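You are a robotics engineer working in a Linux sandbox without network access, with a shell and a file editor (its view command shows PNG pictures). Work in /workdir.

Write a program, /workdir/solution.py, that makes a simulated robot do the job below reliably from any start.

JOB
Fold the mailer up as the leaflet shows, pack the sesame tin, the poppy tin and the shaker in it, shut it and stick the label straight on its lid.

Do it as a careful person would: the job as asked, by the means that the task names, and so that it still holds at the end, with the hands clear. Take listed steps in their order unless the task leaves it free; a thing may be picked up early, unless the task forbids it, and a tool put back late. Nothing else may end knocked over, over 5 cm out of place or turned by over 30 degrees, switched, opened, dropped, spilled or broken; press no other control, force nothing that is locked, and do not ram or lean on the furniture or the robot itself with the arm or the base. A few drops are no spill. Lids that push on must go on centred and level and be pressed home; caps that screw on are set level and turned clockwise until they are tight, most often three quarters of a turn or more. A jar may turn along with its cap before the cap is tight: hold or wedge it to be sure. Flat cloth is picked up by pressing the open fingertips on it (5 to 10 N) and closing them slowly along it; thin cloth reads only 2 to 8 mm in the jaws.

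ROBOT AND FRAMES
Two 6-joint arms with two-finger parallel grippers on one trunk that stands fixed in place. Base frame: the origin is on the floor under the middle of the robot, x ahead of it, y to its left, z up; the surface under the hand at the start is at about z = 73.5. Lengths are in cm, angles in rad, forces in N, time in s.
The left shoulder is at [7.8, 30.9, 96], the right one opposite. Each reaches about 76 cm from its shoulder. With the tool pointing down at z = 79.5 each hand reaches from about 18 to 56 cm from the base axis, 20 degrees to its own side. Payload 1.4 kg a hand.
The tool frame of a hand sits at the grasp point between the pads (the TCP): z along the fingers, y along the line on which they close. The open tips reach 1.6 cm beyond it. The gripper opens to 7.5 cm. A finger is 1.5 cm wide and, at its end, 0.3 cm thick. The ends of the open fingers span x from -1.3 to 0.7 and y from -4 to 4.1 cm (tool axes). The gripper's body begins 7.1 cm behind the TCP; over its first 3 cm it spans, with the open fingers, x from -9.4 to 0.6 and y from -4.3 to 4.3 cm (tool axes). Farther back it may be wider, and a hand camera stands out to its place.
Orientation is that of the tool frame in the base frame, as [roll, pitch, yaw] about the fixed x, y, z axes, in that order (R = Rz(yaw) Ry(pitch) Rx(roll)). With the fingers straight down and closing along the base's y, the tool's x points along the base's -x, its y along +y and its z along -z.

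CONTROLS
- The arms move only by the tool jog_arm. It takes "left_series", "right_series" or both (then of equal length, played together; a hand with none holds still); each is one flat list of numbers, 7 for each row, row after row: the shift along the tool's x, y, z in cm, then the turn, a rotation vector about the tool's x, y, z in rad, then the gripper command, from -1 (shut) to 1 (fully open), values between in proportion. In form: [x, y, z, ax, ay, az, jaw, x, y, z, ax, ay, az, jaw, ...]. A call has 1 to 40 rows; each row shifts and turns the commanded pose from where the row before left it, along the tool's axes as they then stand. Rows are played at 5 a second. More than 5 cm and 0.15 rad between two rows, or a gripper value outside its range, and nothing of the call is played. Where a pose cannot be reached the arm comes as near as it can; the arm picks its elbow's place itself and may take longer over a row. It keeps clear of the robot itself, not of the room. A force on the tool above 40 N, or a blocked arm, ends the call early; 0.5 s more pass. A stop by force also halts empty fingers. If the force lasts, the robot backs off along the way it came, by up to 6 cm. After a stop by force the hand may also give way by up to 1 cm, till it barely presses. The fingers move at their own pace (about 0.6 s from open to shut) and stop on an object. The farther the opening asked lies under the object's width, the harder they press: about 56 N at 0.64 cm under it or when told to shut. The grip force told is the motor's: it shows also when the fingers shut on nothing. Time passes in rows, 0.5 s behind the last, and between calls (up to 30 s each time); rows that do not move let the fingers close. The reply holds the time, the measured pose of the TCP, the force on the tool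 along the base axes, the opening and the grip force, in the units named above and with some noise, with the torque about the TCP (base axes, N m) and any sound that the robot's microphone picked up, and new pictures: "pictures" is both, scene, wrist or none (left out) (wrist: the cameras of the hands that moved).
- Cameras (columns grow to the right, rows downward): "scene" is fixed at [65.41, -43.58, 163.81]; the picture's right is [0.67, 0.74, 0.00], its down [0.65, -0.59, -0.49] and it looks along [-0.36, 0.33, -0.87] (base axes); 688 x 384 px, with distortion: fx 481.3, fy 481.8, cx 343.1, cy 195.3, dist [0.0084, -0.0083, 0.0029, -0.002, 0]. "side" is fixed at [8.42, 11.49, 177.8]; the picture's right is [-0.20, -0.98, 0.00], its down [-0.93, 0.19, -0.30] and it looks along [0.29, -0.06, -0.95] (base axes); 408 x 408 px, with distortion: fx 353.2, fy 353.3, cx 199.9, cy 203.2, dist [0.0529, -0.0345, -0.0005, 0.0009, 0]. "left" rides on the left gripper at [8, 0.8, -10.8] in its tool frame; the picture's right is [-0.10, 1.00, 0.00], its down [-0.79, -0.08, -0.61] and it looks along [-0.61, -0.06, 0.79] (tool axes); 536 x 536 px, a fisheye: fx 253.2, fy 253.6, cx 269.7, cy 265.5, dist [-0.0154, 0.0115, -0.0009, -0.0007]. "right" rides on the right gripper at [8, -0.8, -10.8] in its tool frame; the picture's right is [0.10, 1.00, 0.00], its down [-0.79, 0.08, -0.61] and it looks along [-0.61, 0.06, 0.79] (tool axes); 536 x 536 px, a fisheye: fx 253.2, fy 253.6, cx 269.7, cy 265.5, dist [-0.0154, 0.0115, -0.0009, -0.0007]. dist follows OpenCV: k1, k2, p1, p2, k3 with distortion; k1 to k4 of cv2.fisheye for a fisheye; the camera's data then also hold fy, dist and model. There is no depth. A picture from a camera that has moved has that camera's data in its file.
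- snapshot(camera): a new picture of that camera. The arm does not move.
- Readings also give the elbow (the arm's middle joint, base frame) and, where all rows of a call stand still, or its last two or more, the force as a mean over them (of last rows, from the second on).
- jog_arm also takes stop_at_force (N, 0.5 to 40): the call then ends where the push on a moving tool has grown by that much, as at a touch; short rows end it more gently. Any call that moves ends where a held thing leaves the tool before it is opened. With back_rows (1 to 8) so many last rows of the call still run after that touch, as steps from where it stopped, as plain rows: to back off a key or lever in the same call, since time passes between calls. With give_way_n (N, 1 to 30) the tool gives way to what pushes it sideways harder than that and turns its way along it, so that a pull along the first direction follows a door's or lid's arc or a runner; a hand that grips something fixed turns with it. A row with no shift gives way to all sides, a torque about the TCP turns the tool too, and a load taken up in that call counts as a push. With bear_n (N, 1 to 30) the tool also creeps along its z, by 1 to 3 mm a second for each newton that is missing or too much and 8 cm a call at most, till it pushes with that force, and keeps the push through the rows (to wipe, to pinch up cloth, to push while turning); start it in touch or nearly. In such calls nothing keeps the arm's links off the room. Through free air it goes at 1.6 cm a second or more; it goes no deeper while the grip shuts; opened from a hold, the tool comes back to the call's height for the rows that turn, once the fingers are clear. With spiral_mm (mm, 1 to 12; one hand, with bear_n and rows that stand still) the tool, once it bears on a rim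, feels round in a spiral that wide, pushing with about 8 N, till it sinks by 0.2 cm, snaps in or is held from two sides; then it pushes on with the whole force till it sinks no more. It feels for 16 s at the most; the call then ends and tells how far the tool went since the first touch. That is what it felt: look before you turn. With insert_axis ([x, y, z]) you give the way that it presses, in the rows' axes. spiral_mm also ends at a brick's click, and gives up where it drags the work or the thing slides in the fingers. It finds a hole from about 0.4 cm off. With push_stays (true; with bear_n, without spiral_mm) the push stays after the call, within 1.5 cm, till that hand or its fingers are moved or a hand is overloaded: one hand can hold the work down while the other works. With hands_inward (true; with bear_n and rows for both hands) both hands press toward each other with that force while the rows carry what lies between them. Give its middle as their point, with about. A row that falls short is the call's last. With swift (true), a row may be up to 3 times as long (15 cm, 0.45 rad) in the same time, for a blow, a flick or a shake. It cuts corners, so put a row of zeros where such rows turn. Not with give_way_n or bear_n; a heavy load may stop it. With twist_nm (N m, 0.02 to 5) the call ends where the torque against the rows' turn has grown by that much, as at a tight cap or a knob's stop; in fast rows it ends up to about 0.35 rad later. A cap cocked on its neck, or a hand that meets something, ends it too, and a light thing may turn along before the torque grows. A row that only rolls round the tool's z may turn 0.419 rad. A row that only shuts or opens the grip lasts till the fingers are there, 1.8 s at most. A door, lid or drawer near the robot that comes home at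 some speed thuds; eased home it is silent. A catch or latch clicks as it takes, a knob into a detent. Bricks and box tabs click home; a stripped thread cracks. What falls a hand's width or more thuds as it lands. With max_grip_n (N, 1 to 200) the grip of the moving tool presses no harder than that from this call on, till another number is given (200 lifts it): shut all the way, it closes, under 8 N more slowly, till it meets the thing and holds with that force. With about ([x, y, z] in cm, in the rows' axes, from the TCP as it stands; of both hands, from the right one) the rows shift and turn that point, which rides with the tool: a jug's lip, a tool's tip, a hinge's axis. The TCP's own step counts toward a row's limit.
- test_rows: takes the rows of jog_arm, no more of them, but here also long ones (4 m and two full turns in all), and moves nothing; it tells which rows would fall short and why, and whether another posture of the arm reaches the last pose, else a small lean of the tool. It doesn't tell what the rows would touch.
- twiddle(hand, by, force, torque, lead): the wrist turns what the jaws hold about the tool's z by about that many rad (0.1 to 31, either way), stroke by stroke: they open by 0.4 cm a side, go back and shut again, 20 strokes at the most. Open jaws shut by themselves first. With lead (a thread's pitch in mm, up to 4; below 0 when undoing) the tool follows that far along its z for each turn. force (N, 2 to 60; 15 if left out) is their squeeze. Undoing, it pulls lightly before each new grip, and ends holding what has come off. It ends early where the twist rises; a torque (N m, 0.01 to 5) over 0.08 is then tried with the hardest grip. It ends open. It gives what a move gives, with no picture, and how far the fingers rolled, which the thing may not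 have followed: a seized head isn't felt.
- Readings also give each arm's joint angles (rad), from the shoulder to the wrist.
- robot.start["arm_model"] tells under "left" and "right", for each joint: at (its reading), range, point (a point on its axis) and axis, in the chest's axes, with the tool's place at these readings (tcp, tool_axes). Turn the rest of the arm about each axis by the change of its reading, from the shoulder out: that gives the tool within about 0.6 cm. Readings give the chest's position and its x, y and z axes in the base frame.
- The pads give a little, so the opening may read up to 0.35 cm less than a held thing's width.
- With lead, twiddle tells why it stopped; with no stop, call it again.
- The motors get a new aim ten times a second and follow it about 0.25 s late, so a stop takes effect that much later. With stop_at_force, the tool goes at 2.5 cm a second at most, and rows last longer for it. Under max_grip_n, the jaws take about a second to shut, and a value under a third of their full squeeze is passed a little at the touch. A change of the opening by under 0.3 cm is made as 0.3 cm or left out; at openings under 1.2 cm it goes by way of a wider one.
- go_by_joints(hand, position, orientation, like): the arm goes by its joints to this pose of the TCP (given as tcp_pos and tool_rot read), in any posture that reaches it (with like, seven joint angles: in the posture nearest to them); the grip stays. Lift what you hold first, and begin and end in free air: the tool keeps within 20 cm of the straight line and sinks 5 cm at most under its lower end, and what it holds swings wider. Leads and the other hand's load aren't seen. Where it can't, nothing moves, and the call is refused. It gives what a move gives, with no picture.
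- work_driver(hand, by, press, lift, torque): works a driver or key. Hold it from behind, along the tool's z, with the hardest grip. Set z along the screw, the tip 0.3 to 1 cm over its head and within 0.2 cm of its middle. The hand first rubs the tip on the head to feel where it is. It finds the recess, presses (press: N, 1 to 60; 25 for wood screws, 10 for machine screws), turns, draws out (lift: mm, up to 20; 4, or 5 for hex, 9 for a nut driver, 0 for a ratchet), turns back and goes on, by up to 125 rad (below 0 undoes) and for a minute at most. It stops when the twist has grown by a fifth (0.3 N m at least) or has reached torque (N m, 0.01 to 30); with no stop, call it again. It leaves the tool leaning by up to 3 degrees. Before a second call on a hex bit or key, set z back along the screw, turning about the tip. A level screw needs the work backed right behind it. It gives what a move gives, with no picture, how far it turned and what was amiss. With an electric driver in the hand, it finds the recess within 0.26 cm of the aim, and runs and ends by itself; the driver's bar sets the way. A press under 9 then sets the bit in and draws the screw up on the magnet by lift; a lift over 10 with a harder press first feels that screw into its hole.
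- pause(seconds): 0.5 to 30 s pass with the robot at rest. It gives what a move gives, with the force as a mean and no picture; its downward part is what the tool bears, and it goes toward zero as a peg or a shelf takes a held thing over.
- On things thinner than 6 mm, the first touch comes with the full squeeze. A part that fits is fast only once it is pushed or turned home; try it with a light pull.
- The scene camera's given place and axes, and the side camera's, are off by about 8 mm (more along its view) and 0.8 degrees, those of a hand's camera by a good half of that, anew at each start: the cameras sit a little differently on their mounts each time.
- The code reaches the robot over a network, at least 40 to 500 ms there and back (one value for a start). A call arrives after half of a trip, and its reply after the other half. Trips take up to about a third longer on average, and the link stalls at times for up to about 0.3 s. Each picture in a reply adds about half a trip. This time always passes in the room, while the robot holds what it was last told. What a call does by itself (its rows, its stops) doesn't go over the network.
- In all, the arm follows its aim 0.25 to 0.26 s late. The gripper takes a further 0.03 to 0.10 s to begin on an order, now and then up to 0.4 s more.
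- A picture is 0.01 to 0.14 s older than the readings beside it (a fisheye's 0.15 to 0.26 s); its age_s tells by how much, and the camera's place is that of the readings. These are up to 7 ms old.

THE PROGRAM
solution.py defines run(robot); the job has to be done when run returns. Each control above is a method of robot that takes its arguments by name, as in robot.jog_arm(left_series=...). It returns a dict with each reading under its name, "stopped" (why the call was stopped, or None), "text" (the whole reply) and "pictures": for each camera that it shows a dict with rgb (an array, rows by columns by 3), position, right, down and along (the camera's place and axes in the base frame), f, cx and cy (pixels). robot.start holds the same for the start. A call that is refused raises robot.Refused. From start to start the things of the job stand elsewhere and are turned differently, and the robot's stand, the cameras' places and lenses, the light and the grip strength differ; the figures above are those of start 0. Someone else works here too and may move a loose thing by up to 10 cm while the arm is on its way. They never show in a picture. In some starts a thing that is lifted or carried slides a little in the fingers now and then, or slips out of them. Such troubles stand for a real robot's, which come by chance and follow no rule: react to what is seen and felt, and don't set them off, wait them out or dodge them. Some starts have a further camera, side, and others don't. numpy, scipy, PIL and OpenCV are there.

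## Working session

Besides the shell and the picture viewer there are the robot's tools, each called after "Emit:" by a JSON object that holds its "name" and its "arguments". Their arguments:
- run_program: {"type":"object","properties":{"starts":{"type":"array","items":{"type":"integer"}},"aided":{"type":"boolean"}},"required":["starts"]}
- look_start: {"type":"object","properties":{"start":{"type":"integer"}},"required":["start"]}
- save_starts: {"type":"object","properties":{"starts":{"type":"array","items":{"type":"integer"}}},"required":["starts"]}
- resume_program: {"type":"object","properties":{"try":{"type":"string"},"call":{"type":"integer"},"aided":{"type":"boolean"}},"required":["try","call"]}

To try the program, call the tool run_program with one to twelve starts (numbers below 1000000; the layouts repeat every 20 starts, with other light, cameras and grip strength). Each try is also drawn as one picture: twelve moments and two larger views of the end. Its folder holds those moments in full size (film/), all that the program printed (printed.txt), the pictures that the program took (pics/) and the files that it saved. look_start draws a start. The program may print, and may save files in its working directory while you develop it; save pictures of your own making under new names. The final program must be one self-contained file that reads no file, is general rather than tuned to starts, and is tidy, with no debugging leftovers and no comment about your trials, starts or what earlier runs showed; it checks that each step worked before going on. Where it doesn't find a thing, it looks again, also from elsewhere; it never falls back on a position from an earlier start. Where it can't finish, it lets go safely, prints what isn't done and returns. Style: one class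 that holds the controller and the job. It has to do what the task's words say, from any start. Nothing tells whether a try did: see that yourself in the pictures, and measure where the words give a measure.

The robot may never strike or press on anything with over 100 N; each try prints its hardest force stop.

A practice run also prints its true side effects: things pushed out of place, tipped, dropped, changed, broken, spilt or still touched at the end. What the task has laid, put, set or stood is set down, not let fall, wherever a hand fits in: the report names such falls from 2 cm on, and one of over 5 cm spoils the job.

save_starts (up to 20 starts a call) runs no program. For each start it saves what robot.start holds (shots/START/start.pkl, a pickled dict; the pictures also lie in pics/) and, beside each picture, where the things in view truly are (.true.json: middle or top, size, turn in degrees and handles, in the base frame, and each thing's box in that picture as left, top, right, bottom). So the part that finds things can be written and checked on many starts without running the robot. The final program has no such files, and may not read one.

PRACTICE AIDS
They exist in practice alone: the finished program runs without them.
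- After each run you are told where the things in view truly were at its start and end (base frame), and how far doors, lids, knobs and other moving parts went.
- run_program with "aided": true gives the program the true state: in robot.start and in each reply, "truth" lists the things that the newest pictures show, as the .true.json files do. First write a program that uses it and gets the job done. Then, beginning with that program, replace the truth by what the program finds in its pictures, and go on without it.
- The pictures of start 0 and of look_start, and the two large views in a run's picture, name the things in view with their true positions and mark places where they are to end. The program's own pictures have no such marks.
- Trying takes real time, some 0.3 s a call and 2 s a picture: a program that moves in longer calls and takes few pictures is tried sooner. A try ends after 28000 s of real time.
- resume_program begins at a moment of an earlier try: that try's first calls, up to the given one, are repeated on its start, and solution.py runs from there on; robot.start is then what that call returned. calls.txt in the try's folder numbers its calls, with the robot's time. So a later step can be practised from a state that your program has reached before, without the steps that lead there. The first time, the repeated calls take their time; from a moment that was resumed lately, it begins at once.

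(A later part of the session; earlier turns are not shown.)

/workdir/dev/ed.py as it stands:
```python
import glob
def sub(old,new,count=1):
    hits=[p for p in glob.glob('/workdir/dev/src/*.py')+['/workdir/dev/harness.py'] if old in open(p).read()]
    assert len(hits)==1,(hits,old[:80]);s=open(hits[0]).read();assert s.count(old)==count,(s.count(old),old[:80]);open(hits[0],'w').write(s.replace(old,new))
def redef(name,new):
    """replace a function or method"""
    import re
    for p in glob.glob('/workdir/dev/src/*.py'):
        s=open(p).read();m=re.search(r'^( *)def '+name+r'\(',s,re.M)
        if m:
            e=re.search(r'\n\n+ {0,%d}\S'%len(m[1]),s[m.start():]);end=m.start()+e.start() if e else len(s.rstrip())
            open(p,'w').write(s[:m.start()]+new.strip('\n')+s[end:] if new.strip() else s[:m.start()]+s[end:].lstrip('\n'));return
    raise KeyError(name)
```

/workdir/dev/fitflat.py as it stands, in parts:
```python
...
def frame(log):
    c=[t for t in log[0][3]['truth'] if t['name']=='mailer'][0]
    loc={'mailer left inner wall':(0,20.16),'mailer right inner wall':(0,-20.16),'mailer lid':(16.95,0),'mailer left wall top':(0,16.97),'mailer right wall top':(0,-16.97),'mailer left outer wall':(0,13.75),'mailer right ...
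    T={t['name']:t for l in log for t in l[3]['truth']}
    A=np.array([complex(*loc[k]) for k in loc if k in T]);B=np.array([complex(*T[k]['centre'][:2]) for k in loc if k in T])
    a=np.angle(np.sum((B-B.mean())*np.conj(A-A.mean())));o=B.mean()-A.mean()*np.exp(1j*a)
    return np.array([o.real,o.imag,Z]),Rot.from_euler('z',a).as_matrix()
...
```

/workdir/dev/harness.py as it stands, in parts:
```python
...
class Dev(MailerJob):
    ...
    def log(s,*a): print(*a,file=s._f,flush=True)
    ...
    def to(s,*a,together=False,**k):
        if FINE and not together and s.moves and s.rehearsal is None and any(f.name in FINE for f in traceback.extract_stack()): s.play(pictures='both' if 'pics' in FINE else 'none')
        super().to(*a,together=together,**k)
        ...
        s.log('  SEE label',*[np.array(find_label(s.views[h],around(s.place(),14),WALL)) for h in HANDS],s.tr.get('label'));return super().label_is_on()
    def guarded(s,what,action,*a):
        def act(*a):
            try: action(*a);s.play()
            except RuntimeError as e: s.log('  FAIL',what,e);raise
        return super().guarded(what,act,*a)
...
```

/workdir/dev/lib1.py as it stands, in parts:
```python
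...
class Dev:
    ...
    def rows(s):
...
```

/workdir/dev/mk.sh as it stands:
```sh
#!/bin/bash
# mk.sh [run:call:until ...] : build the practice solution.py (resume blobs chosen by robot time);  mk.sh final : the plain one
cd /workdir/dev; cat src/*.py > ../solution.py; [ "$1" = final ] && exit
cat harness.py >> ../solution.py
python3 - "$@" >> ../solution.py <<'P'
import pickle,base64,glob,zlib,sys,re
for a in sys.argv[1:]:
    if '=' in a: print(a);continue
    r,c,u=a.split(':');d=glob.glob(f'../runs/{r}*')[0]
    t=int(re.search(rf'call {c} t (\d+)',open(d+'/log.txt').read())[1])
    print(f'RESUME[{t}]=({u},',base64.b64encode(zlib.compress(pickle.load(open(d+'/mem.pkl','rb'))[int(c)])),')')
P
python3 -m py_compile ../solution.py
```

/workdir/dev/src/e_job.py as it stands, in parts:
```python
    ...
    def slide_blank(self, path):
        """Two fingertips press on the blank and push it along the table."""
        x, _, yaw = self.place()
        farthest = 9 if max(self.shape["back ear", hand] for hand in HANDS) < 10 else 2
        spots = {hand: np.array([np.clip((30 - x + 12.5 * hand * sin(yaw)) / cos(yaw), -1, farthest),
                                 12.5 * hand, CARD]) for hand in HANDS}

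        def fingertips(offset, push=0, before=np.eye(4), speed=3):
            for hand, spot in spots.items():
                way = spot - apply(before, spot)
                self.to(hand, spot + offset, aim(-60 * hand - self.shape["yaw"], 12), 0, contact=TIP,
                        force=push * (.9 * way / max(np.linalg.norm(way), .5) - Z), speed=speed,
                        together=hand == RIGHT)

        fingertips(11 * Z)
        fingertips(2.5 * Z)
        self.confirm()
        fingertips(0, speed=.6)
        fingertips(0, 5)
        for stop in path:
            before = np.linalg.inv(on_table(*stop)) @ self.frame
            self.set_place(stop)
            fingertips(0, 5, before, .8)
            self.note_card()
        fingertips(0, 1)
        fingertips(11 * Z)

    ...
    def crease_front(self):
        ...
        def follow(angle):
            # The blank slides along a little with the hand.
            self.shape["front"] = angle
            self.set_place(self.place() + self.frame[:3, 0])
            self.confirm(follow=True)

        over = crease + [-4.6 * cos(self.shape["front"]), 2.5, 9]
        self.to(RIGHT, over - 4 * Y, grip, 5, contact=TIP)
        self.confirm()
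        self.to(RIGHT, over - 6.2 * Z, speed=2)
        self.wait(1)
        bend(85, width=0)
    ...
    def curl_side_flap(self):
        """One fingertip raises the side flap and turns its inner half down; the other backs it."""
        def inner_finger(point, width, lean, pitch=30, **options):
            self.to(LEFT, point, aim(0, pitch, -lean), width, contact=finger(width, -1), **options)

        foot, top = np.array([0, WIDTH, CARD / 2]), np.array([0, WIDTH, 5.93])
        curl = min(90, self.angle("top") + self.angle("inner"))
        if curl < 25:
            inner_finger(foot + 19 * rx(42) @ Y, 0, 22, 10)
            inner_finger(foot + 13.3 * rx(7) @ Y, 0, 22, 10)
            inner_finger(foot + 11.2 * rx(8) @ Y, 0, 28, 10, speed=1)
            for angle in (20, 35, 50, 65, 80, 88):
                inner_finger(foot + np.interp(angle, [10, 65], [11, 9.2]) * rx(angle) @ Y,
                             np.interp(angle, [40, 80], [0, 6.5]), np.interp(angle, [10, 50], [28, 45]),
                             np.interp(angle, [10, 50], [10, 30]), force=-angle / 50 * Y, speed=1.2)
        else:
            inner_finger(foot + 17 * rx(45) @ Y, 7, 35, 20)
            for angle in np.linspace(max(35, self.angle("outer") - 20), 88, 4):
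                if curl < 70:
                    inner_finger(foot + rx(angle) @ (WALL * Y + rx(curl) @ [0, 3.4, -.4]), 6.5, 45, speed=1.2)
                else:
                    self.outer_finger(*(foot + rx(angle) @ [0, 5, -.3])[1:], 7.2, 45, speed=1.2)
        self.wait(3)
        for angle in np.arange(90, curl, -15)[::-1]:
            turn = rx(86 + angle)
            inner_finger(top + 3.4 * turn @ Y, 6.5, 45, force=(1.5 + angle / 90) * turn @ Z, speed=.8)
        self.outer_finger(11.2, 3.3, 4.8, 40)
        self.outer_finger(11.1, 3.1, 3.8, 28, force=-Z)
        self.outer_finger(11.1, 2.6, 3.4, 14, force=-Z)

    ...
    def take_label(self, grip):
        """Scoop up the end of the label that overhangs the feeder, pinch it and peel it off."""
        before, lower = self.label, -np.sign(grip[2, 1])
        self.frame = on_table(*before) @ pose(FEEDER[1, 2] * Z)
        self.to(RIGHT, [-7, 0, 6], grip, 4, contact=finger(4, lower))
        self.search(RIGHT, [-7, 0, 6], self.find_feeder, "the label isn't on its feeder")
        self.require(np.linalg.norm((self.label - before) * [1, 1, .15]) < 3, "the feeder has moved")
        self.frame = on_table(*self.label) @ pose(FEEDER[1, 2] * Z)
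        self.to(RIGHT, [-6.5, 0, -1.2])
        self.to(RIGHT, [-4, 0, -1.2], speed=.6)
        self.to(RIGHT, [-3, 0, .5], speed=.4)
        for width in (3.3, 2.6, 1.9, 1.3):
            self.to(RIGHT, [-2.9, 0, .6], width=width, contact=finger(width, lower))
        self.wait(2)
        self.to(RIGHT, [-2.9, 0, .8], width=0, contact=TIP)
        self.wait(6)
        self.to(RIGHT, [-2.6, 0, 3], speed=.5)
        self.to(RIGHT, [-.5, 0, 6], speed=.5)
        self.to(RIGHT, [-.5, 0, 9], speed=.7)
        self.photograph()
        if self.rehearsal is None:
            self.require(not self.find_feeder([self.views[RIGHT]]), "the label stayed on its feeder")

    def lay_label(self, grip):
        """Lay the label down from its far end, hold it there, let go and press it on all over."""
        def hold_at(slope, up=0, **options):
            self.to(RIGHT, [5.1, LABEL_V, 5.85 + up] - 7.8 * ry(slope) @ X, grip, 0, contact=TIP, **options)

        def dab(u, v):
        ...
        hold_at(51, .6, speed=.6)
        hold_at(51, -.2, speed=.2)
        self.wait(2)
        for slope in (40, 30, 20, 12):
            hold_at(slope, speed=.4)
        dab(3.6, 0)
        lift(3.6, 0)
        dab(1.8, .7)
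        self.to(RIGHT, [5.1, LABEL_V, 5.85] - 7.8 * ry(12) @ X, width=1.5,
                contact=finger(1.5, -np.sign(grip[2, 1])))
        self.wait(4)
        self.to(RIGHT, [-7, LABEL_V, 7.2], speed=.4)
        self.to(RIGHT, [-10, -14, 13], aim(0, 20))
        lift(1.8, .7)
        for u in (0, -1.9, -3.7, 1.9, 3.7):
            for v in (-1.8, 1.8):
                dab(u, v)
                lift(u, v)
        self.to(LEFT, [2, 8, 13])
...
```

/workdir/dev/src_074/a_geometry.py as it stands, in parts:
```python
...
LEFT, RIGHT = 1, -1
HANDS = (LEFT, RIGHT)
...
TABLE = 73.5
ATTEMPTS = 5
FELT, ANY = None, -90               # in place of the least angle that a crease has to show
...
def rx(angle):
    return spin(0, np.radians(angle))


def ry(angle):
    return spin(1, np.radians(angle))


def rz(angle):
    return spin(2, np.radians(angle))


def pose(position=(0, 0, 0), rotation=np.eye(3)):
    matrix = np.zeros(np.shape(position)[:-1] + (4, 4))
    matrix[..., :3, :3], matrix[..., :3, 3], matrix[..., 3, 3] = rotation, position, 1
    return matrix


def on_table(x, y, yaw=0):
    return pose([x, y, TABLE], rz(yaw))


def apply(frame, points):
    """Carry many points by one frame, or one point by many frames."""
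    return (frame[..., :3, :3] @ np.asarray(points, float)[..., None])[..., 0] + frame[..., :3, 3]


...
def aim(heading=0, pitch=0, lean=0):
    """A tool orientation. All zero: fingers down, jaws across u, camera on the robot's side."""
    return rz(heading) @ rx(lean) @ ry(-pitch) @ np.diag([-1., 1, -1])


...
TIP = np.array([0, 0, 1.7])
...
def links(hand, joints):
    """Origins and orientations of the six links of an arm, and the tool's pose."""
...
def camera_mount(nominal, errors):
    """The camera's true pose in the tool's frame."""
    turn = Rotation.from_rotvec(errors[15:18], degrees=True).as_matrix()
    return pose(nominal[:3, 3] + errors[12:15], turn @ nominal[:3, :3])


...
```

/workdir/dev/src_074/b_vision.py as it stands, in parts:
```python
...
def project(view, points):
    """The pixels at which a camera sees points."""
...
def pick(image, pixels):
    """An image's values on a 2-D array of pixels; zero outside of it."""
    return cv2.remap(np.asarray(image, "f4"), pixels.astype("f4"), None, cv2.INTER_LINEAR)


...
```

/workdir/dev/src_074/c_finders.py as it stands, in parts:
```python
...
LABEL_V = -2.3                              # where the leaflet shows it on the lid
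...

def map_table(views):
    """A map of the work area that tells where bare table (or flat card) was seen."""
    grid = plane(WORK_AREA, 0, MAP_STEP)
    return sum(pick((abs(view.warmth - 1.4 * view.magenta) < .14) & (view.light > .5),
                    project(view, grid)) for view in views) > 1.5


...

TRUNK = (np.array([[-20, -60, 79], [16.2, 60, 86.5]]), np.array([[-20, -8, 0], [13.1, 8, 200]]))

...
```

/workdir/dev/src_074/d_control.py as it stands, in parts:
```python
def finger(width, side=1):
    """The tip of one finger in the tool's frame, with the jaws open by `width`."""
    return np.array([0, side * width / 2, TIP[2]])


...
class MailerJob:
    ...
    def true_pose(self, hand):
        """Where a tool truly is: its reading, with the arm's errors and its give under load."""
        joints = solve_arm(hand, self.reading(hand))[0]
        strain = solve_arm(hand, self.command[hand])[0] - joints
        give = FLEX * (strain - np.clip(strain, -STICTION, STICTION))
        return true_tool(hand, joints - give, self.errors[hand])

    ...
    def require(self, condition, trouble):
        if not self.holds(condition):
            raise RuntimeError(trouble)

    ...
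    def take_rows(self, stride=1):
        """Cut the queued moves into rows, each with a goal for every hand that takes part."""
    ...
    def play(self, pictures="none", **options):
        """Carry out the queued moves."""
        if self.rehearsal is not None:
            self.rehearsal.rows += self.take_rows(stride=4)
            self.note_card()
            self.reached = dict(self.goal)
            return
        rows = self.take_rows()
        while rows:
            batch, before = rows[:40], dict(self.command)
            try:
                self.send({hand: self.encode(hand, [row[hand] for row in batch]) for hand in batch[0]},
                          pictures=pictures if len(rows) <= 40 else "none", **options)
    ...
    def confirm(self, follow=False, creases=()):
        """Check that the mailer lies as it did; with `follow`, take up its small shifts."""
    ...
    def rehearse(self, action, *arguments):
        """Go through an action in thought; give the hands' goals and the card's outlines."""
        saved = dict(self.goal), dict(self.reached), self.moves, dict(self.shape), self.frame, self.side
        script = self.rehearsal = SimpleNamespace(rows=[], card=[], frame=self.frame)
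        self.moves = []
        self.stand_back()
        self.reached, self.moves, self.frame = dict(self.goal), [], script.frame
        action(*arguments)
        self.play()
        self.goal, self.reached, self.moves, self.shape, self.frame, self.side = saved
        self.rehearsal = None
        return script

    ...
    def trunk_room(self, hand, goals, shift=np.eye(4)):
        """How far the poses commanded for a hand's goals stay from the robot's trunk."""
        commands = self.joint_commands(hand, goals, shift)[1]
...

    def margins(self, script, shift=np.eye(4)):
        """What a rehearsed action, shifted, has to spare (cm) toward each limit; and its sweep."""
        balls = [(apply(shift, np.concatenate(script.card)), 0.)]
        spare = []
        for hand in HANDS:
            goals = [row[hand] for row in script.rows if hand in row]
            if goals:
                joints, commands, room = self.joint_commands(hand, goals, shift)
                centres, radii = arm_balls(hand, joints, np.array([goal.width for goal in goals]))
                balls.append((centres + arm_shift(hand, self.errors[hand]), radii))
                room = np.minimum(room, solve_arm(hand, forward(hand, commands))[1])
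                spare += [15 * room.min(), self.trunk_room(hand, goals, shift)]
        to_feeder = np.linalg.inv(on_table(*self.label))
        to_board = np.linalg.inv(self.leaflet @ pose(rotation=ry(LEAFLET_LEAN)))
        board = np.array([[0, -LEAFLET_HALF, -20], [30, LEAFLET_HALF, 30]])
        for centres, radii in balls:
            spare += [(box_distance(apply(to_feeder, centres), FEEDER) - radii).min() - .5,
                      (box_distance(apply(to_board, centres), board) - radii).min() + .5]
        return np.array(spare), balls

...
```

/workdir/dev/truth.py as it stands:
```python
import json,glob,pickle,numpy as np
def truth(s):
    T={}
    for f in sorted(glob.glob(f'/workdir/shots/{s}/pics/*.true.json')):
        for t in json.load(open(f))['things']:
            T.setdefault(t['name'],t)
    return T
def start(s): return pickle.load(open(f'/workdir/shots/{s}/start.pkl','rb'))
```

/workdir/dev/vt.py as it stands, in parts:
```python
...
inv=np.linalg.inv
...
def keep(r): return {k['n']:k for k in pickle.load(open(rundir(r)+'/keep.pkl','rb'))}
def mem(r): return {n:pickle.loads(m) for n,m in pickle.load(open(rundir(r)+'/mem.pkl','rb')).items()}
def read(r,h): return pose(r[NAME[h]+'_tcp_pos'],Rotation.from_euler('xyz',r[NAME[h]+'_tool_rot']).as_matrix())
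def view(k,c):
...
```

```bash
cd /workdir/dev; cat > p.py <<'E'
from ed import *
sub('''        farthest = 9 if max(self.shape["back ear", hand] for hand in HANDS) < 10 else 2
''','''        # The fingers, which may slide ahead a little, have to stay clear of standing back ears.
        farthest, heading = (9 if max(self.shape["back ear", hand] for hand in HANDS) < 10 else 2), -60
        if self.shape["back"] > 20:
            farthest, heading = -2.5, -84
''')
sub('aim(-60 * hand - self.shape["yaw"], 12)','aim(heading * hand - self.shape["yaw"], 12)')
sub('''        if curl < 25:
            inner_finger(foot + 19''','''        if curl < 25:
            if self.angle("back ear") < 88:         # standing out over the flap, it would hold it down
                for v, height, push in ((13.3, 10, 0), (13.3, 3, 0), (9.3, 3, 1.5), (13, 5, 0)):
                    inner_finger([1.5, v, height], 0, 0, 42, force=-push * Y, speed=1.5)
            inner_finger(foot + 19''')
sub('''        else:
            inner_finger(foot + 17 * rx(45) @ Y, 7, 35, 20)
''','''        else:
            if self.angle("outer") < 35:
                for angle, radius in ((40, 17), (5, 9), (6, 4.8), (35, 4.8), (65, 4.8), (95, 4.8), (40, 12)):
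                    inner_finger(foot + radius * rx(angle) @ Y, 0, 45, force=-angle / 40 * Y, speed=1.2)
            inner_finger(foot + 17 * rx(45) @ Y, 7, 35, 20)
''')
sub('''def map_table(''','''def label_reach(view, frame):
    """How far a label hangs out along a frame's x axis: to where card shows behind it."""
    reach = np.arange(5, 10.5, .1)
    points = reach[:, None, None] * X + np.linspace(-1.5, 1, 6)[:, None] * Y
    return reach[np.argmax(pick(view.card, project(view, apply(frame, points))).mean(1) > 0)]


def map_table(''')
sub('''        self.to(RIGHT, [-6.5, 0, -1.2])
        self.to(RIGHT, [-4, 0, -1.2], speed=.6)
        self.to(RIGHT, [-3, 0, .5], speed=.4)
''','''        self.to(RIGHT, [-6.3, 0, -1.9])
        self.to(RIGHT, [-3.4, 0, -1.9], speed=.6)
        self.to(RIGHT, [-3.2, 0, .5], speed=.4)
''')
sub('''        def hold_at(slope, up=0, **options):
            self.to(RIGHT, [5.1, LABEL_V, 5.85 + up] - 7.8 * ry(slope) @ X, grip, 0, contact=TIP, **options)
''','''        reach = 7.5

        def hold_at(slope, up=0, width=0, **options):
            self.to(RIGHT, [4.9, LABEL_V, 6 + up] - reach * ry(slope) @ X, grip, width,
                    contact=finger(width, -np.sign(grip[2, 1])), **options)
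''')
sub('''        self.confirm(follow=True)
        self.to(LEFT, [4, 12, 11], aim(-100, 45))
''','''        self.confirm(follow=True)
        if self.rehearsal is None:
            hanging = pose(apply(self.true_pose(RIGHT), TIP), self.frame[:3, :3] @ ry(51))
            reach = label_reach(self.views[LEFT], hanging)
            self.require(reach > 5.4, "the label isn't in the hand")
        self.to(LEFT, [4, 12, 11], aim(-100, 45))
''')
sub('''        self.to(RIGHT, [5.1, LABEL_V, 5.85] - 7.8 * ry(12) @ X, width=1.5,
                contact=finger(1.5, -np.sign(grip[2, 1])))
''','''        hold_at(12, width=1.5)
''')
sub('''            self.rehearsal.rows += self.take_rows(stride=4)
''','''            for row in self.take_rows(stride=4):
                self.rehearsal.rows.append({**self.rehearsal.rows[-1], **row})
''')
sub('SimpleNamespace(rows=[], card=[]','SimpleNamespace(rows=[{}], card=[]')
sub('''        spare = []
        for hand in HANDS:''','''        spare, elbows = [], []
        for hand in HANDS:''')
sub('''                spare += [15 * room.min(), self.trunk_room(hand, goals, shift)]
''','''                spare += [15 * room.min(), self.trunk_room(hand, goals, shift)]
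                elbows.append(links(hand, joints)[0][2])
        if len(elbows) == 2:
            shared = slice(-min(map(len, elbows)), None)
            spare += [(np.linalg.norm(centres[shared] - elbow[shared, None], axis=-1) - radii).min() - ELBOW
                      for (centres, radii), elbow in zip(balls[1:], elbows[::-1])]
''')
sub('''TRUNK = (''','''ELBOW = 9           # how far the robot keeps a hand from the other arm's elbow
TRUNK = (''')
E
python3 p.py; grep -n "ATTEMPTS =" src/*.py; sed -i 's/^ATTEMPTS = 5/ATTEMPTS = 6/' src/*.py
cat > t45.py <<'E'
from vt import *
for d in sorted(glob.glob('../runs/07[234]_*')):
    K=pickle.load(open(d+'/keep.pkl','rb'))
    ks=[k for k in K if 'label' in k['tr'] and 40<k['tr']['label'][4]<60 and 'fit' in k]
    if not ks: continue
    k=ks[0];M=mem(d[8:]);m=M[max(M)];v=view(k,-1)
    tool=v.pose@inv(camera_mount(v.mount,m['errors'][-1]))
    F=pose(apply(tool,TIP),rz(k['shape']['yaw'])@ry(51))
    L=np.array(k['tr']['label']);p=apply(inv(F),L[:3])
    r=label_reach(view(k,1),F);e=K[-1]['tr']
    print(d[8:],round(p[0]+4.5,1),round(r-p[0]-4.5,2),'end',apply(inv(on_table(*e['M'][:3])),e['label'][:3]),e['label'][3]-e['M'][2])
E
python3 t45.py
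```

```text
src/a_geometry.py:23:ATTEMPTS = 5
072_start84 7.7 0.31 end [ 0.2  -2.68  5.9 ] 0.0
072_start86 7.8 0.31 end [ 0.16 -2.55  5.9 ] 0.0
072_start87 7.6 0.06 end [-0.06 -2.37  5.9 ] 0.0
072_start88 7.4 0.12 end [ 0.07 -2.06  5.9 ] -1.0
072_start89 7.8 0.28 end [ 0.39 -2.25  5.9 ] 0.0
072_start90 7.4 0.27 end [-0.15 -2.5   5.9 ] 0.0
072_start92 7.7 0.35 end [ 0.21 -2.24  5.9 ] 0.0
072_start94 7.3 0.07 end [-0.02 -2.55  5.9 ] 1.0
073_start120 7.8 0.27 end [ 0.25 -2.37  5.9 ] -1.0
073_start121 7.5 0.03 end [ 0.3  -2.06  5.9 ] 1.0
073_start122 7.3 0.27 end [-0.11 -2.19  5.9 ] 0.0
073_start123 7.9 0.16 end [ 0.61 -2.11  5.9 ] -1.0
073_start125 7.5 0.27 end [-0.07 -1.97  5.9 ] 0.0
073_start131 7.0 0.11 end [-0.25 -2.72  5.9 ] 0.0
073_start133 7.3 0.2 end [-0.28 -2.1   5.9 ] 1.0
073_start136 7.2 0.32 end [-0.06 -2.1   5.9 ] 1.0
073_start137 7.7 0.06 end [ 0.2 -2.1  5.9] 0.0
073_start138 7.0 0.13 end [-0.51 -2.32  5.9 ] 0.0
073_start139 7.2 0.08 end [-0.19 -1.92  5.9 ] -1.0
074_start141 7.9 0.22 end [ 0.12 -2.42  5.9 ] 0.0
074_start144 8.2 0.23 end [ 1.19 -2.67  5.9 ] 0.0
074_start146 9.0 0.38 end [ 1.77 -2.7   6.  ] 0.0
074_start147 7.9 0.02 end [ 0.25 -2.37  5.9 ] 1.0
074_start148 7.0 0.17 end [-0.02 -2.24  5.9 ] 0.0
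074_start149 7.3 0.15 end [-0.29 -2.45  5.9 ] 0.0
074_start150 8.3 0.37 end [ 0.64 -1.87  5.9 ] 0.0
074_start151 7.2 0.1 end [-0.15 -2.5   5.9 ] 0.0
074_start152 6.9 0.45 end [-0.2  -2.37  5.9 ] -1.0
074_start154 8.0 0.22 end [ 0.92 -2.53  5.9 ] -1.0
074_start155 7.5 0.19 end [ 0.35 -2.11  5.9 ] 0.0
```

```bash
cd /workdir/dev; sed -i 's/\[4.9, LABEL_V, 6 + up\]/[5, LABEL_V, 5.9 + up]/' src/e_job.py; (OMP_NUM_THREADS=1 LIM=0.25 python3 dry2.py > dry2.out 2>&1 &) ; ./mk.sh 074_start143:75:10
```

```text
(no output)
```

Emit:
{"name": "resume_program", "arguments": {"try": "074_start143", "call": 75, "aided": true}}

```text
start 143: the program ran to its end; ended at 424 s after 11 calls; force stops 0; side effects: none; picture: runs/079_start143/film.png
truly, at the start (base frame, cm): mailer middle [28.7, -6.7, 73.6], turned -89.0 degrees; sesame tin middle [53.0, 17.8, 74.7], turned 170.0 degrees; mailer inside top [29.1, -6.7, 73.8], turned -89.0 degrees; poppy tin middle [34.6, 28.9, 74.7], turned 106.0 degrees; shaker middle [47.1, 31.3, 75.2], turned 161.0 degrees; label middle [49.4, -38.8, 81.0], turned -71.0 degrees; mailer right outer wall middle [29.0, -20.5, 73.6], turned to 0.0 degrees (shut 90.0, open 0.0); mailer right back ear middle [37.4, -19.5, 73.6], turned to 0.0 degrees (shut 90.0, open 0.0); mailer back wall middle [37.3, -6.6, 73.6], turned to -0.0 degrees (shut 90.0, open 0.0); mailer right wall top middle [29.1, -23.7, 73.6], turned to 0.0 degrees (shut 90.0, open 0.0); mailer right front ear middle [20.6, -19.9, 73.6], turned to -0.0 degrees (shut 90.0, open 0.0); mailer right inner wall middle [29.1, -26.9, 73.6], turned to 0.0 degrees (shut 90.0, open 0.0); mailer front wall middle [20.2, -6.9, 73.6], turned to -0.0 degrees (shut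 90.0, open 0.0); mailer right lid wing middle [46.0, -18.2, 73.6], turned to 0.0 degrees (shut 90.0, open 0.0); mailer lid middle [45.6, -6.4, 73.6], turned to -0.0 degrees (shut 90.0, open 0.0); mailer left back ear middle [36.9, 6.4, 73.6], turned to 0.0 degrees (shut 90.0, open 0.0)
truly, at the end (base frame, cm): mailer middle [41.3, 5.9, 73.6], turned -87.0 degrees; sesame tin middle [53.4, 49.4, 74.7], turned -154.0 degrees; mailer inside top [41.7, 5.9, 73.8], turned -87.0 degrees; poppy tin middle [33.0, 49.7, 74.7], turned 144.0 degrees; shaker middle [43.5, 49.5, 75.2], turned -174.0 degrees; label middle [49.4, -38.8, 81.0], turned -71.0 degrees; mailer right inner wall middle [42.3, -13.6, 77.1], turned to 0.0 degrees (shut 90.0, open 0.0); mailer left lid wing middle [47.1, 18.0, 85.0], turned to 0.3 degrees (shut 90.0, open 0.0); mailer right lid wing middle [48.2, -5.6, 85.0], turned to 0.8 degrees (shut 90.0, open 0.0); mailer left wall top middle [40.8, 16.4, 79.5], turned to 83.4 degrees (shut 90.0, open 0.0); mailer right wall top middle [42.1, -10.6, 75.9], turned to 1.0 degrees (shut 90.0, open 0.0); mailer right front ear middle [38.6, -4.3, 76.4], turned to 100.7 degrees (shut 90.0, open 0.0); mailer left outer wall middle [40.8, 16.8, 76.6], turned to 89.5 degrees (shut 90.0, open 0.0); mailer right outer wall middle [42.0, -7.6, 74.7], turned to 21.2 degrees (shut 90.0, open 0.0); mailer left front ear middle [37.6, 16.3, 76.4], turned to 89.5 degrees (shut 90.0, open 0.0); mailer left inner wall middle [40.8, 16.0, 76.7], turned to 95.9 degrees (shut 90.0, open 0.0)
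truly, parts that move: mailer right outer wall turns from 90 (shut) to 0 (open) degrees: 0 at the start, 0 to 21.7 on the way, 21.2 at the end; mailer right back ear turns from 90 (shut) to 0 (open) degrees: 0 at the start, 0 to 92 on the way, 91.4 at the end; mailer back wall turns from 90 (shut) to 0 (open) degrees: -0 at the start, -0 to 86.8 on the way, 86.8 at the end; mailer right wall top turns from 90 (shut) to 0 (open) degrees: 0 at the start, 0 to 1.1 on the way, 1 at the end; mailer right front ear turns from 90 (shut) to 0 (open) degrees: -0 at the start, -0 to 100.7 on the way, 100.7 at the end; mailer right inner wall turns from 90 (shut) to 0 (open) degrees: 0 at the start, 0 to 0 on the way, 0 at the end; mailer front wall turns from 90 (shut) to 0 (open) degrees: -0 at the start, -0 to 89.5 on the way, 88.7 at the end; mailer right lid wing turns from 90 (shut) to 0 (open) degrees: 0 at the start, 0 to 0.8 on the way, 0.8 at the end
```

```bash
cd /workdir/dev; ./sh.py 079 | sed 's/ [ps][a-z]*=([^)]*)//g' | cut -c1-200; sed -i 's/if self.angle("back ear") < 88: /if self.angle("back ear") < 8: /' ../solution.py
```

```text
#### 079_start143
== 9 roll the left side wall call 75 t 361 0 | P[42 6 0]
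76 confirm | S429 .94 [.1 .1 .3]
77 hold_front rw0.2 M=(36,4.4,-9,0)
78 act M=(41.7,6.1,1,0) | S490 .96 [.1 -.1 -.8] | P[41.8 6 .2]
79 confirm | S417 .9 [.1 0 -.5]
80 confirm re[-.2 .6 -.1]w0.2 BW=87 M=(41.6,6.1,3,1) | S332 .84 [.1 .1 -.7] BW=89~0/87
81 seat_tabs LBE=91 LIW=6 LOW=71 LWT=6
82 seat_tabs le[.7 -.1 .6]w0.8 LFE=90 LIW=110 LOW=90 LWT=70 M=(41.5,5.9,2,1)
83 seat_tabs !! heard: click, click lw0.9 LIW=97 LWT=84 M=(41.4,5.9,3,0)
84 roll_side_wall
85 act
86 act | S454 .97 [.2 .2 -.6]
== END 86 424 112
```

Emit:
{"name": "resume_program", "arguments": {"try": "074_start143", "call": 75, "aided": true}}

```text
start 143: the program ran to its end; ended at 588 s after 41 calls; force stops 5, the hardest at 40 N; side effects: none; picture: runs/080_start143/film.png
truly, at the start (base frame, cm): mailer middle [28.7, -6.7, 73.6], turned -89.0 degrees; sesame tin middle [53.0, 17.8, 74.7], turned 170.0 degrees; mailer inside top [29.1, -6.7, 73.8], turned -89.0 degrees; poppy tin middle [34.6, 28.9, 74.7], turned 106.0 degrees; shaker middle [47.1, 31.3, 75.2], turned 161.0 degrees; label middle [49.4, -38.8, 81.0], turned -71.0 degrees; mailer right outer wall middle [29.0, -20.5, 73.6], turned to 0.0 degrees (shut 90.0, open 0.0); mailer right back ear middle [37.4, -19.5, 73.6], turned to 0.0 degrees (shut 90.0, open 0.0); mailer back wall middle [37.3, -6.6, 73.6], turned to -0.0 degrees (shut 90.0, open 0.0); mailer right wall top middle [29.1, -23.7, 73.6], turned to 0.0 degrees (shut 90.0, open 0.0); mailer right front ear middle [20.6, -19.9, 73.6], turned to -0.0 degrees (shut 90.0, open 0.0); mailer right inner wall middle [29.1, -26.9, 73.6], turned to 0.0 degrees (shut 90.0, open 0.0); mailer front wall middle [20.2, -6.9, 73.6], turned to -0.0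 degrees (shut 90.0, open 0.0); mailer right lid wing middle [46.0, -18.2, 73.6], turned to 0.0 degrees (shut 90.0, open 0.0); mailer lid middle [45.6, -6.4, 73.6], turned to -0.0 degrees (shut 90.0, open 0.0); mailer left back ear middle [36.9, 6.4, 73.6], turned to 0.0 degrees (shut 90.0, open 0.0)
truly, at the end (base frame, cm): mailer middle [38.4, 7.9, 73.6], turned -79.0 degrees; sesame tin middle [53.4, 49.4, 74.7], turned -154.0 degrees; mailer inside top [38.8, 8.0, 73.8], turned -79.0 degrees; poppy tin middle [33.0, 49.7, 74.7], turned 144.0 degrees; shaker middle [43.5, 49.5, 75.2], turned -174.0 degrees; label middle [49.4, -38.8, 81.0], turned -71.0 degrees; mailer left inner wall middle [35.4, 22.7, 79.0], turned to 5.3 degrees (shut 90.0, open 0.0); mailer left wall top middle [35.2, 23.8, 76.0], turned to 85.6 degrees (shut 90.0, open 0.0); mailer right inner wall middle [42.2, -11.3, 76.9], turned to 0.0 degrees (shut 90.0, open 0.0); mailer right wall top middle [41.7, -8.4, 75.7], turned to 0.9 degrees (shut 90.0, open 0.0); mailer left outer wall middle [35.7, 21.2, 74.7], turned to 20.4 degrees (shut 90.0, open 0.0); mailer right front ear middle [37.2, -2.6, 76.4], turned to 99.7 degrees (shut 90.0, open 0.0); mailer left back ear middle [42.2, 19.4, 77.4], turned to 90.2 degrees (shut 90.0, open 0.0); mailer left front ear middle [33.3, 17.2, 76.4], turned to 98.2 degrees (shut 90.0, open 0.0); mailer right outer wall middle [41.1, -5.4, 74.6], turned to 19.8 degrees (shut 90.0, open 0.0); mailer left lid wing middle [49.8, 22.3, 81.4], turned to 0.3 degrees (shut 90.0, open 0.0)
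truly, parts that move: mailer right outer wall turns from 90 (shut) to 0 (open) degrees: 0 at the start, 0 to 21.7 on the way, 19.8 at the end; mailer right back ear turns from 90 (shut) to 0 (open) degrees: 0 at the start, 0 to 97.1 on the way, 91.3 at the end; mailer back wall turns from 90 (shut) to 0 (open) degrees: -0 at the start, -0 to 87.3 on the way, 85.7 at the end; mailer right wall top turns from 90 (shut) to 0 (open) degrees: 0 at the start, 0 to 1.1 on the way, 0.9 at the end; mailer right front ear turns from 90 (shut) to 0 (open) degrees: -0 at the start, -0 to 102.8 on the way, 99.7 at the end; mailer right inner wall turns from 90 (shut) to 0 (open) degrees: 0 at the start, 0 to 0 on the way, 0 at the end; mailer front wall turns from 90 (shut) to 0 (open) degrees: -0 at the start, -0 to 90.8 on the way, 89.9 at the end; mailer right lid wing turns from 90 (shut) to 0 (open) degrees: 0 at the start, 0 to 0.8 on the way, 0.8 at the end
While trying to roll the left side wall: the side wall didn't roll over
While trying to roll the left side wall: stopped in row 21 (left hand): the force on the tool passed its limit at 40 N (the readings are from after the stop); the commanded pose is now the measured one
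While trying to roll the left side wall: stopped in row 20 (left hand): the force on the tool passed its limit at 40 N (the readings are from after the stop); the commanded pose is now the measured one
While trying to roll the left side wall: stopped in row 21 (left hand): the force on the tool passed its limit at 40 N (the readings are from after the stop); the commanded pose is now the measured one
While trying to roll the left side wall: stopped in row 20 (left hand): the force on the tool passed its limit at 40 N (the readings are from after the stop); the commanded pose is now the measured one
While trying to roll the left side wall: stopped in row 21 (left hand): the force on the tool passed its limit at 40 N (the readings are from after the stop); the commanded pose is now the measured one
```

```bash
cd /workdir/dev; ./sh.py 080 | sed 's/ [ps][a-z]*=([^)]*)//g' | cut -c1-200; cut -c1-200 dry2.out | tail -n 50
```

```text
#### 080_start143
== 9 roll the left side wall call 75 t 361 0 | P[42 6 0]
76 confirm | S434 .95 [.1 .1 .3]
77 hold_front rw0.2 M=(36.1,4.4,-9,0)
78 act M=(41.6,6.1,1,0) | S489 .96 [.2 -.1 -.8] | P[41.8 6 .2]
79 confirm | S418 .9 [.2 0 -.5]
80 confirm re[-.2 .6 -.1]w0.2 BW=87 M=(41.6,6.2,2,1) | S337 .83 [.1 .1 .3] BW=90~0/87
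81 seat_tabs LBE=103 LIW=6 LOW=11 LWT=147 M=(41.6,5.9,2,1)
82 seat_tabs le[.6 -.7 .5]w0.2 LBE=98 LFE=98 LOW=8 LWT=86 M=(41.5,6.1,2,0)
FAIL roll the left side wall the side wall didn't roll over
83 let_go LBE=91 M=(41.3,6.1,2,0)
84 act | S506 .95 [.2 0 -.6] BW=44~1/87? FW=84~3/89? LOW=7~1/8 LWT=51~6/86 LIW=43~6/5 | P[41.5 6.1 1.4]
85 confirm BW=44 FW=88 | S482 .96 [.2 0 -.5]
86 hold_front lw0.2 FW=90
87 act LOW=22 M=(41.5,6.3,2,0)
88 act | S470 .94 [.1 .1 -.5] LOW=21~1/22 | P[41.6 6.4 1.5]
89 confirm | S447 .95 [.2 .2 -.3]
90 confirm rw0.2 BW=87 M=(41.6,6.4,3,0) | S356 .89 [.1 .1 0] BW=89~0/87
91 seat_tabs !! stopped in row 21 (left hand): the force on the tool passed its limit at 40 N (the readings are from after the [.8, 1.1, 1.0] le[.7 -4.5 -6.9]w0.0 M=(42,6.5,3,2)
FAIL roll the left side wall stopped in row 21 (left hand): the force on the tool passed its limit at 40 N (the readings are from after the stop); the commanded pose is now the measured one
92 let_go M=(41.5,6.5,3,0)
93 act re[-.2 0 -.5] | S462 .94 [.1 0 -.2] BW=43~1/87? FW=88~2/90? LOW=20~1/22 LWT=50~7/86 LIW=43~7/5 | P[41.6 6.5 2.8]
94 confirm BW=43 | S430 .93 [.1 .1 .4]
95 confirm re[-.3 .9 -.2]w0.2 BW=86 M=(40.8,6.6,8,2) RBE=94 | S278 .76 [0 -.1 -.3] BW=88~0/86
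96 seat_tabs !! stopped in row 20 (left hand): the force on the tool passed its limit at 40 N (the readings are from after the [-.2, -.4, .2] le[.7 -2.5 -6.8]w0.0 M=(41,6.8,9,4)
FAIL roll the left side wall stopped in row 20 (left hand): the force on the tool passed its limit at 40 N (the readings are from after the stop); the commanded pose is now the measured one
97 let_go M=(40.2,6.7,7,0) RBE=91 ROW=20
98 act | S476 .97 [.1 -.1 -.2] BW=42~1/86? FW=88~4/90? LOW=18~1/21 LWT=51~6/86 LIW=45~7/5 | P[40.3 6.6 6.8]
99 confirm re[-.4 0 -.5]w4.0 BW=43 | S442 .92 [.2 .1 .3]
100 confirm re[-.5 .7 -.3]w0.2 BW=86 M=(39.3,6.4,12,2) RBE=94 | S317 .81 [0 0 -1] BW=88~0/86
101 seat_tabs !! stopped in row 21 (left hand): the force on the tool passed its limit at 40 N (the readings are from after the [.3, -.5, 1.2] le[.5 -.7 -6.3]w0.0 M=(39.5,6.6,13,4)
FAIL roll the left side wall stopped in row 21 (left hand): the force on the tool passed its limit at 40 N (the readings are from after the stop); the commanded pose is now the measured one
102 let_go re[-.5 -.1 -.4]w2.2 M=(38.5,6.4,10,0) RBE=91
103 act le[.2 .2 -.5] | S477 .96 [.2 0 -.4] BW=44~1/86? FW=76~1/90? LOW=18~1/21 LWT=51~7/86 LIW=44~7/5 | P[42 8 0]
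104 confirm | S368 .92 [.1 .1 .1]
105 hold_front rw0.2 BW=43 M=(38.3,6.4,10,0)
106 act M=(41.2,8.1,1,0) | S479 .96 [.2 -.1 -.7] | P[41.4 8 .3]
107 confirm | S403 .85 [.1 -.1 0]
108 confirm re[-.5 .7 -.4]w0.2 BW=86 M=(40.3,7.9,5,2) RBE=94 | S338 .82 [-.1 -.1 -.6] BW=88~0/86
109 seat_tabs !! stopped in row 20 (left hand): the force on the tool passed its limit at 40 N (the readings are from after the [.6, .4, -.4] le[.6 -2.4 -7]w0.0 M=(40.4,8.1,6,4)
FAIL roll the left side wall stopped in row 20 (left hand): the force on the tool passed its limit at 40 N (the readings are from after the stop); the commanded pose is now the measured one
110 let_go M=(39.9,8,5,0) RBE=91 RFE=99
111 act le[-.1 -.1 -.5] | S490 .96 [.2 .1 -.5] BW=43~1/86? FW=69~1/90? LOW=18~1/21 LWT=52~6/86 LIW=41~7/5 | P[40.1 8.1 4.5]
112 confirm BW=43 | S399 .85 [.2 .2 -.1]
113 confirm re[-.4 .9 -.1]w0.2 BW=86 M=(39,8,11,2) RBE=96 RFE=103 | S277 .71 [.3 0 .2] BW=88~0/86
114 seat_tabs !! stopped in row 21 (left hand): the force on the tool passed its limit at 40 N (the readings are from after the [.1, -1.0, 1.1] le[.6 -.7 -6.4]w0.0 M=(39.2,8.2,13,4) RFE=101
FAIL roll the left side wall stopped in row 21 (left hand): the force on the tool passed its limit at 40 N (the readings are from after the stop); the commanded pose is now the measured one
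115 let_go LOW=20 M=(38.4,7.9,11,0) RBE=91
116 act le[0 .1 -.5] | S477 .96 [.2 0 -.4] BW=43~1/86? FW=76~1/90? LOW=17~1/20 LWT=55~6/86 LIW=39~7/5
== GAVE UP could not roll the left side wall
multiprocessing.pool.RemoteTraceback: 
"""
Traceback (most recent call last):
  File "/workdir/dev/dry2.py", line 46, in one
    d.rows=[];d.card=[];d.notes=[];step();d.play()
                                   ~~~~^^
  File "<string>", line 1162, in repeat
  File "<string>", line 1172, in guarded
  File "<string>", line 2053, in stick_label
  File "<string>", line 2010, in lay_label
  File "<string>", line 509, in label_reach
AttributeError: 'types.SimpleNamespace' object has no attribute 'card'
"""

The above exception was the direct cause of the following exception:

Traceback (most recent call last):
  File "/workdir/dev/dry2.py", line 56, in <module>
    A=[int(x) for x in sys.argv[1:]] or range(20);Pool(2).starmap(one,[(n,len(A)<3) for n in A],1)
                                                  ~~~~~~~~~~~~~~~^^^^^^^^^^^^^^^^^^^^^^^^^^^^^^^^^
AttributeError: 'types.SimpleNamespace' object has no attribute 'card'
```

```bash
cd /workdir/dev; cat > p.py <<'E'
from ed import *
sub('((40, 17), (5, 9), (6, 4.8), (35, 4.8), (65, 4.8), (95, 4.8), (40, 12))','((40, 17), (10, 9), (12, 5.3), (35, 5), (65, 4.8), (95, 4.8), (40, 12))')
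E
python3 p.py; python3 - <<'E'
s=open('harness.py').read()
s=s.replace("""    def guarded(s,what,action,*a):
""","""    def guarded(s,what,action,*a):
        if s.attempt and action==s.make_room and s.n not in s._mem:
            s._mem[s.n]=pickle.dumps({**{k:v for k,v in s.__dict__.items() if k[0]!='_' and k not in('robot','reply','views')},'side':1});s.log('  AGAIN call',s.n,'t',round(s.reply['time']))
""")
s=s.replace("if FINE and not together","if FINE and ('again' not in FINE or s.attempt) and not together")
open('harness.py','w').write(s)
E
sed -n 1,45p dry2.py | cut -c1-220; ./mk.sh 074_start143:75:10 "FINE=('curl_side_flap','again','pics')" ATTEMPTS=2;  sed -i 's/if self.angle("back ear") < 88: /if self.angle("back ear") < 8: /' ../solution.py
```

```text
"""dry run of the planner and all steps with a perfect robot and perfect eyes: dry2.py starts..."""
import sys,os,glob,time
exec(''.join(open(f).read() for f in sorted(glob.glob('/workdir/dev/src/*.py'))))
from truth import start,truth
np.set_printoptions(precision=1,suppress=True,linewidth=220)
LEAF={0:(62.5,-6,-2),1:(58.5,-7,3),2:(73,0,0),3:(67,3,0),4:(58.5,10,7),5:(64.5,-5.7,2),6:(60,-7,0),7:(63,-17,0),8:(66,0,-3),9:(61,-12,0),10:(63,-9,-2),11:(61,4,0),12:(65,-5,2),13:(60.5,4,0),14:(59.5,-7,-7),15:(69.5,8,0),
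EDGE={2:25,17:24,10:19,19:19,8:19,3:19,5:19,12:19,15:19}
class R:
    def __init__(s,n): s.start=start(n);s.r={**s.start,'text':'click','stopped':None}
class D(MailerJob):
    def send(s,series,**k):
        s.reply=s.robot.r;s.n+=1;s.t+=.7+.2*len(next(iter(series.values())))
    def true_pose(s,h): return s.reached[h].tool if hasattr(s,'reached') else super().true_pose(h)
    def take_rows(s,stride=1):
        rows=super().take_rows(stride)
        if s.rehearsal is None and rows: s.rows+=[{**s.reached,**r} for r in rows];s.card.append(rim_points(s.shape))
        return rows
    def measure2(s): pass
    def photograph(s): s.play();s.views={1:0,-1:0}
    def holds(s,c): return True
    def require(s,c,t):
        if 'spot' in t: assert c
    def find_goods(s,v,n): return n
    def find_feeder(s,v): return True
    def measure(s,spread,guesses=({},)): return SimpleNamespace(shape={**s.shape,**guesses[0]},points=999,share=1)
    def label_is_on(s): return True
    def trim_command(s): pass
    def set_aside(s,n,w=None): super().set_aside(n,w);s.notes.append(n[:3]+str(s.goods[n]))
    def carry(s,p):
        super().carry(p)
        if s.rehearsal is None: s.notes.append('->'+str(p[-1]))
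    def search_blank(s,v): return s.true
    def fit_loosely(s,v,sh): return None
    def setup(s,n):
        T=truth(n);m=T['mailer'];s.true={**FLAT,'x':m['centre'][0],'y':m['centre'][1],'yaw':m['yaw']+90};s.n=s.t=0
        s.goods={k:np.array(T[k]['centre'][:2]) for k in GOODS};s.label=np.array([*T['label']['centre'][:2],T['label']['yaw']+90]);s.leaflet=on_table(*LEAF[n])
        g=plane(WORK_AREA,0,MAP_STEP);s.table=(g[...,0]>EDGE.get(n,15))&(g[...,1]<55)
    def survey(s):
        s.photograph=lambda:(s.play(),setattr(s,'views',{h:SimpleNamespace() for h in HANDS}))
        try: super().survey()
        except Exception: pass
        s.shape=s.true;s.set_place(s.place())
def one(n,verbose):
    d=D(R(n));d.setup(n);t0=time.time();out=[]
    for what,step in d.steps():
```

Emit:
{"name": "resume_program", "arguments": {"try": "074_start143", "call": 75, "aided": true}}

```text
start 143: the program ran to its end; ended at 499 s after 35 calls; force stops 0; side effects: none; picture: runs/081_start143/film.png
truly, at the start (base frame, cm): mailer middle [28.7, -6.7, 73.6], turned -89.0 degrees; sesame tin middle [53.0, 17.8, 74.7], turned 170.0 degrees; mailer inside top [29.1, -6.7, 73.8], turned -89.0 degrees; poppy tin middle [34.6, 28.9, 74.7], turned 106.0 degrees; shaker middle [47.1, 31.3, 75.2], turned 161.0 degrees; label middle [49.4, -38.8, 81.0], turned -71.0 degrees; mailer right outer wall middle [29.0, -20.5, 73.6], turned to 0.0 degrees (shut 90.0, open 0.0); mailer right back ear middle [37.4, -19.5, 73.6], turned to 0.0 degrees (shut 90.0, open 0.0); mailer back wall middle [37.3, -6.6, 73.6], turned to -0.0 degrees (shut 90.0, open 0.0); mailer right wall top middle [29.1, -23.7, 73.6], turned to 0.0 degrees (shut 90.0, open 0.0); mailer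 right front ear middle [20.6, -19.9, 73.6], turned to -0.0 degrees (shut 90.0, open 0.0); mailer right inner wall middle [29.1, -26.9, 73.6], turned to 0.0 degrees (shut 90.0, open 0.0); mailer front wall middle [20.2, -6.9, 73.6], turned to -0.0 degrees (shut 90.0, open 0.0); mailer right lid wing middle [46.0, -18.2, 73.6], turned to 0.0 degrees (shut 90.0, open 0.0); mailer lid middle [45.6, -6.4, 73.6], turned to -0.0 degrees (shut 90.0, open 0.0); mailer left back ear middle [36.9, 6.4, 73.6], turned to 0.0 degrees (shut 90.0, open 0.0)
truly, at the end (base frame, cm): mailer middle [42.4, 6.6, 73.6], turned -91.0 degrees; sesame tin middle [53.4, 49.4, 74.7], turned -154.0 degrees; mailer inside top [42.8, 6.6, 73.8], turned -91.0 degrees; poppy tin middle [33.0, 49.7, 74.7], turned 144.0 degrees; shaker middle [43.5, 49.5, 75.2], turned -174.0 degrees; label middle [49.4, -38.8, 81.0], turned -71.0 degrees; mailer right inner wall middle [42.1, -13.0, 77.0], turned to 0.0 degrees (shut 90.0, open 0.0); mailer right lid wing middle [48.3, -5.3, 85.0], turned to 0.8 degrees (shut 90.0, open 0.0); mailer left lid wing middle [48.6, 18.3, 85.0], turned to -1.3 degrees (shut 90.0, open 0.0); mailer left wall top middle [42.5, 17.1, 79.5], turned to 86.0 degrees (shut 90.0, open 0.0); mailer right wall top middle [42.2, -10.0, 75.8], turned to 0.9 degrees (shut 90.0, open 0.0); mailer left front ear middle [39.3, 17.1, 76.5], turned to 89.5 degrees (shut 90.0, open 0.0); mailer right front ear middle [39.0, -3.4, 76.5], turned to 100.8 degrees (shut 90.0, open 0.0); mailer left outer wall middle [42.5, 17.4, 76.6], turned to 89.5 degrees (shut 90.0, open 0.0); mailer right outer wall middle [42.2, -7.0, 74.7], turned to 20.6 degrees (shut 90.0, open 0.0); mailer left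 inner wall middle [42.5, 16.7, 76.6], turned to 93.3 degrees (shut 90.0, open 0.0)
truly, parts that move: mailer right outer wall turns from 90 (shut) to 0 (open) degrees: 0 at the start, 0 to 21.7 on the way, 20.6 at the end; mailer right back ear turns from 90 (shut) to 0 (open) degrees: 0 at the start, 0 to 100.5 on the way, 89.9 at the end; mailer back wall turns from 90 (shut) to 0 (open) degrees: -0 at the start, -0 to 88.3 on the way, 88.3 at the end; mailer right wall top turns from 90 (shut) to 0 (open) degrees: 0 at the start, 0 to 1.1 on the way, 0.9 at the end; mailer right front ear turns from 90 (shut) to 0 (open) degrees: -0 at the start, -0 to 100.8 on the way, 100.8 at the end; mailer right inner wall turns from 90 (shut) to 0 (open) degrees: 0 at the start, 0 to 0 on the way, 0 at the end; mailer front wall turns from 90 (shut) to 0 (open) degrees: -0 at the start, -0 to 90 on the way, 89.8 at the end; mailer right lid wing turns from 90 (shut) to 0 (open) degrees: 0 at the start, 0 to 0.8 on the way, 0.8 at the end
While trying to roll the left side wall: the side wall didn't roll over
```

```bash
cd /workdir/dev; sed -n '/AGAIN/,$p' ../runs/081*/log.txt | sed 's/ [ps][a-z]*=([^)]*)//g' | cut -c1-200
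```

```text
  AGAIN call 88 t 440
  PLACE [41.8  6.4  0.3] 0.0 [9.  4.  4.4 6.9 9.  9.  9.  9.  9.  9.  9.  9. ]
89 confirm l [-2.9 19.9 14. ] e [0.1 0.1 0. ] w 7.0 r [  4.4 -10.4  10.5] e [-0.1  0.   0.1] w 4.0
  SEE 448 0.95 [41.8  6.4  0.5] err [ 0.2  0.2 -0.5]
90 confirm l [-2.9 19.9 14. ] e [0.  0.1 0. ] w 7.0 r [  3.1 -10.1   2.8] e [-0.2  0.3  0.4] w 0.2 BW=88 M=(41.8,6.3,2,0)
  SEE 349 0.88 [41.9  6.5  1.8] err [ 0.1  0.2 -0.2] BW=90~0/88
91 to l [-0.4 23.6 11. ] e [-0.4 -0.3 -0. ] w 0.0
92 to l [-0.2 19.6  1.8] e [-0.2 -0.1  0.1] w 0.0
93 to l [-0.2 15.9  1.2] e [-0.2 -0.1 -0. ] w 0.0
94 to l [-0.3 14.9  2.8] e [-0.3 -0.  -0.2] w 0.0 LOW=36
95 to l [-0.2 13.1  4.2] e [-0.2  0.2 -0.3] w 0.0 LOW=62 RBE=93
96 to l [-0.2 10.3  5. ] e [-0.2 -0.1  0.1] w 0.0 LOW=90 M=(40.4,5.3,10,0) RBE=100
97 to l [-0.  19.8  8.2] e [-0.  -0.3  0.4] w 0.0
98 to l [ 0.1 23.  12.2] e [0.1 0.2 0. ] w 7.0
99 to l [-0.1 15.1  2.7] e [-0.1  0.  -0. ] w 7.2 LOW=49 LWT=90
100 to l [-0.2 14.1  4. ] e [-0.2  0.   0.1] w 7.2 LIW=8 LOW=45 LWT=87
101 to l [-0.2 13.1  4.6] e [-0.2  0.3 -0.1] w 7.2 LOW=55
102 to l [-0.1 11.9  4.9] e [-0.1  0.6 -0.2] w 7.2 LOW=70
103 to l [ 0.8 11.3  4. ] e [0.8 0.1 0.7] w 4.8 LLW=-10 LOW=75 LWT=89
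104 to l [ 1.3 11.4  4.5] e [1.3 0.3 1.4] w 3.8 LBE=92 LIW=17 LLW=-7 M=(40.6,5.4,9,0)
105 seat_tabs l [3.7 9.1 4.5] e [ 3.7 -1.4  2.7] w 1.5 LBE=90 LIW=64 LLW=-1 LOW=90 LWT=96 M=(42.9,5.4,-1,0) RBE=92
106 seat_tabs l [ 0.3 10.1  2.1] e [ 0.3 -0.4  0.3] w 0.8 LFE=90 LIW=106 LWT=74 M=(42.8,5.7,-1,0)
107 seat_tabs !! heard: click, click l [-0.5 10.2  0.6] e [-0.5 -0.3 -0.4] w 1.0 LIW=96 LWT=85 M=(42.6,5.7,0,0)
108 roll_side_wall l [-0.9 10.5 10.3] e [ 0.1 -0.   0.3] w 3.0 LIW=93 M=(42.7,5.8,-1,0)
109 act r [ -1.  -10.3  10. ] e [0.  0.2 0. ] w 3.0 M=(42.4,6.6,-1,0) RBE=90
110 act l [-2.3 20.2 14.2] e [0.1 0.1 0.2] w 7.0 r [ -3.6 -19.7  14.2] e [0.1 0.2 0.2] w 7.0
  SEE 481 0.98 [42.5  6.8 -1.1] err [ 0.1  0.2 -0.1]
== END 110 498 257
```

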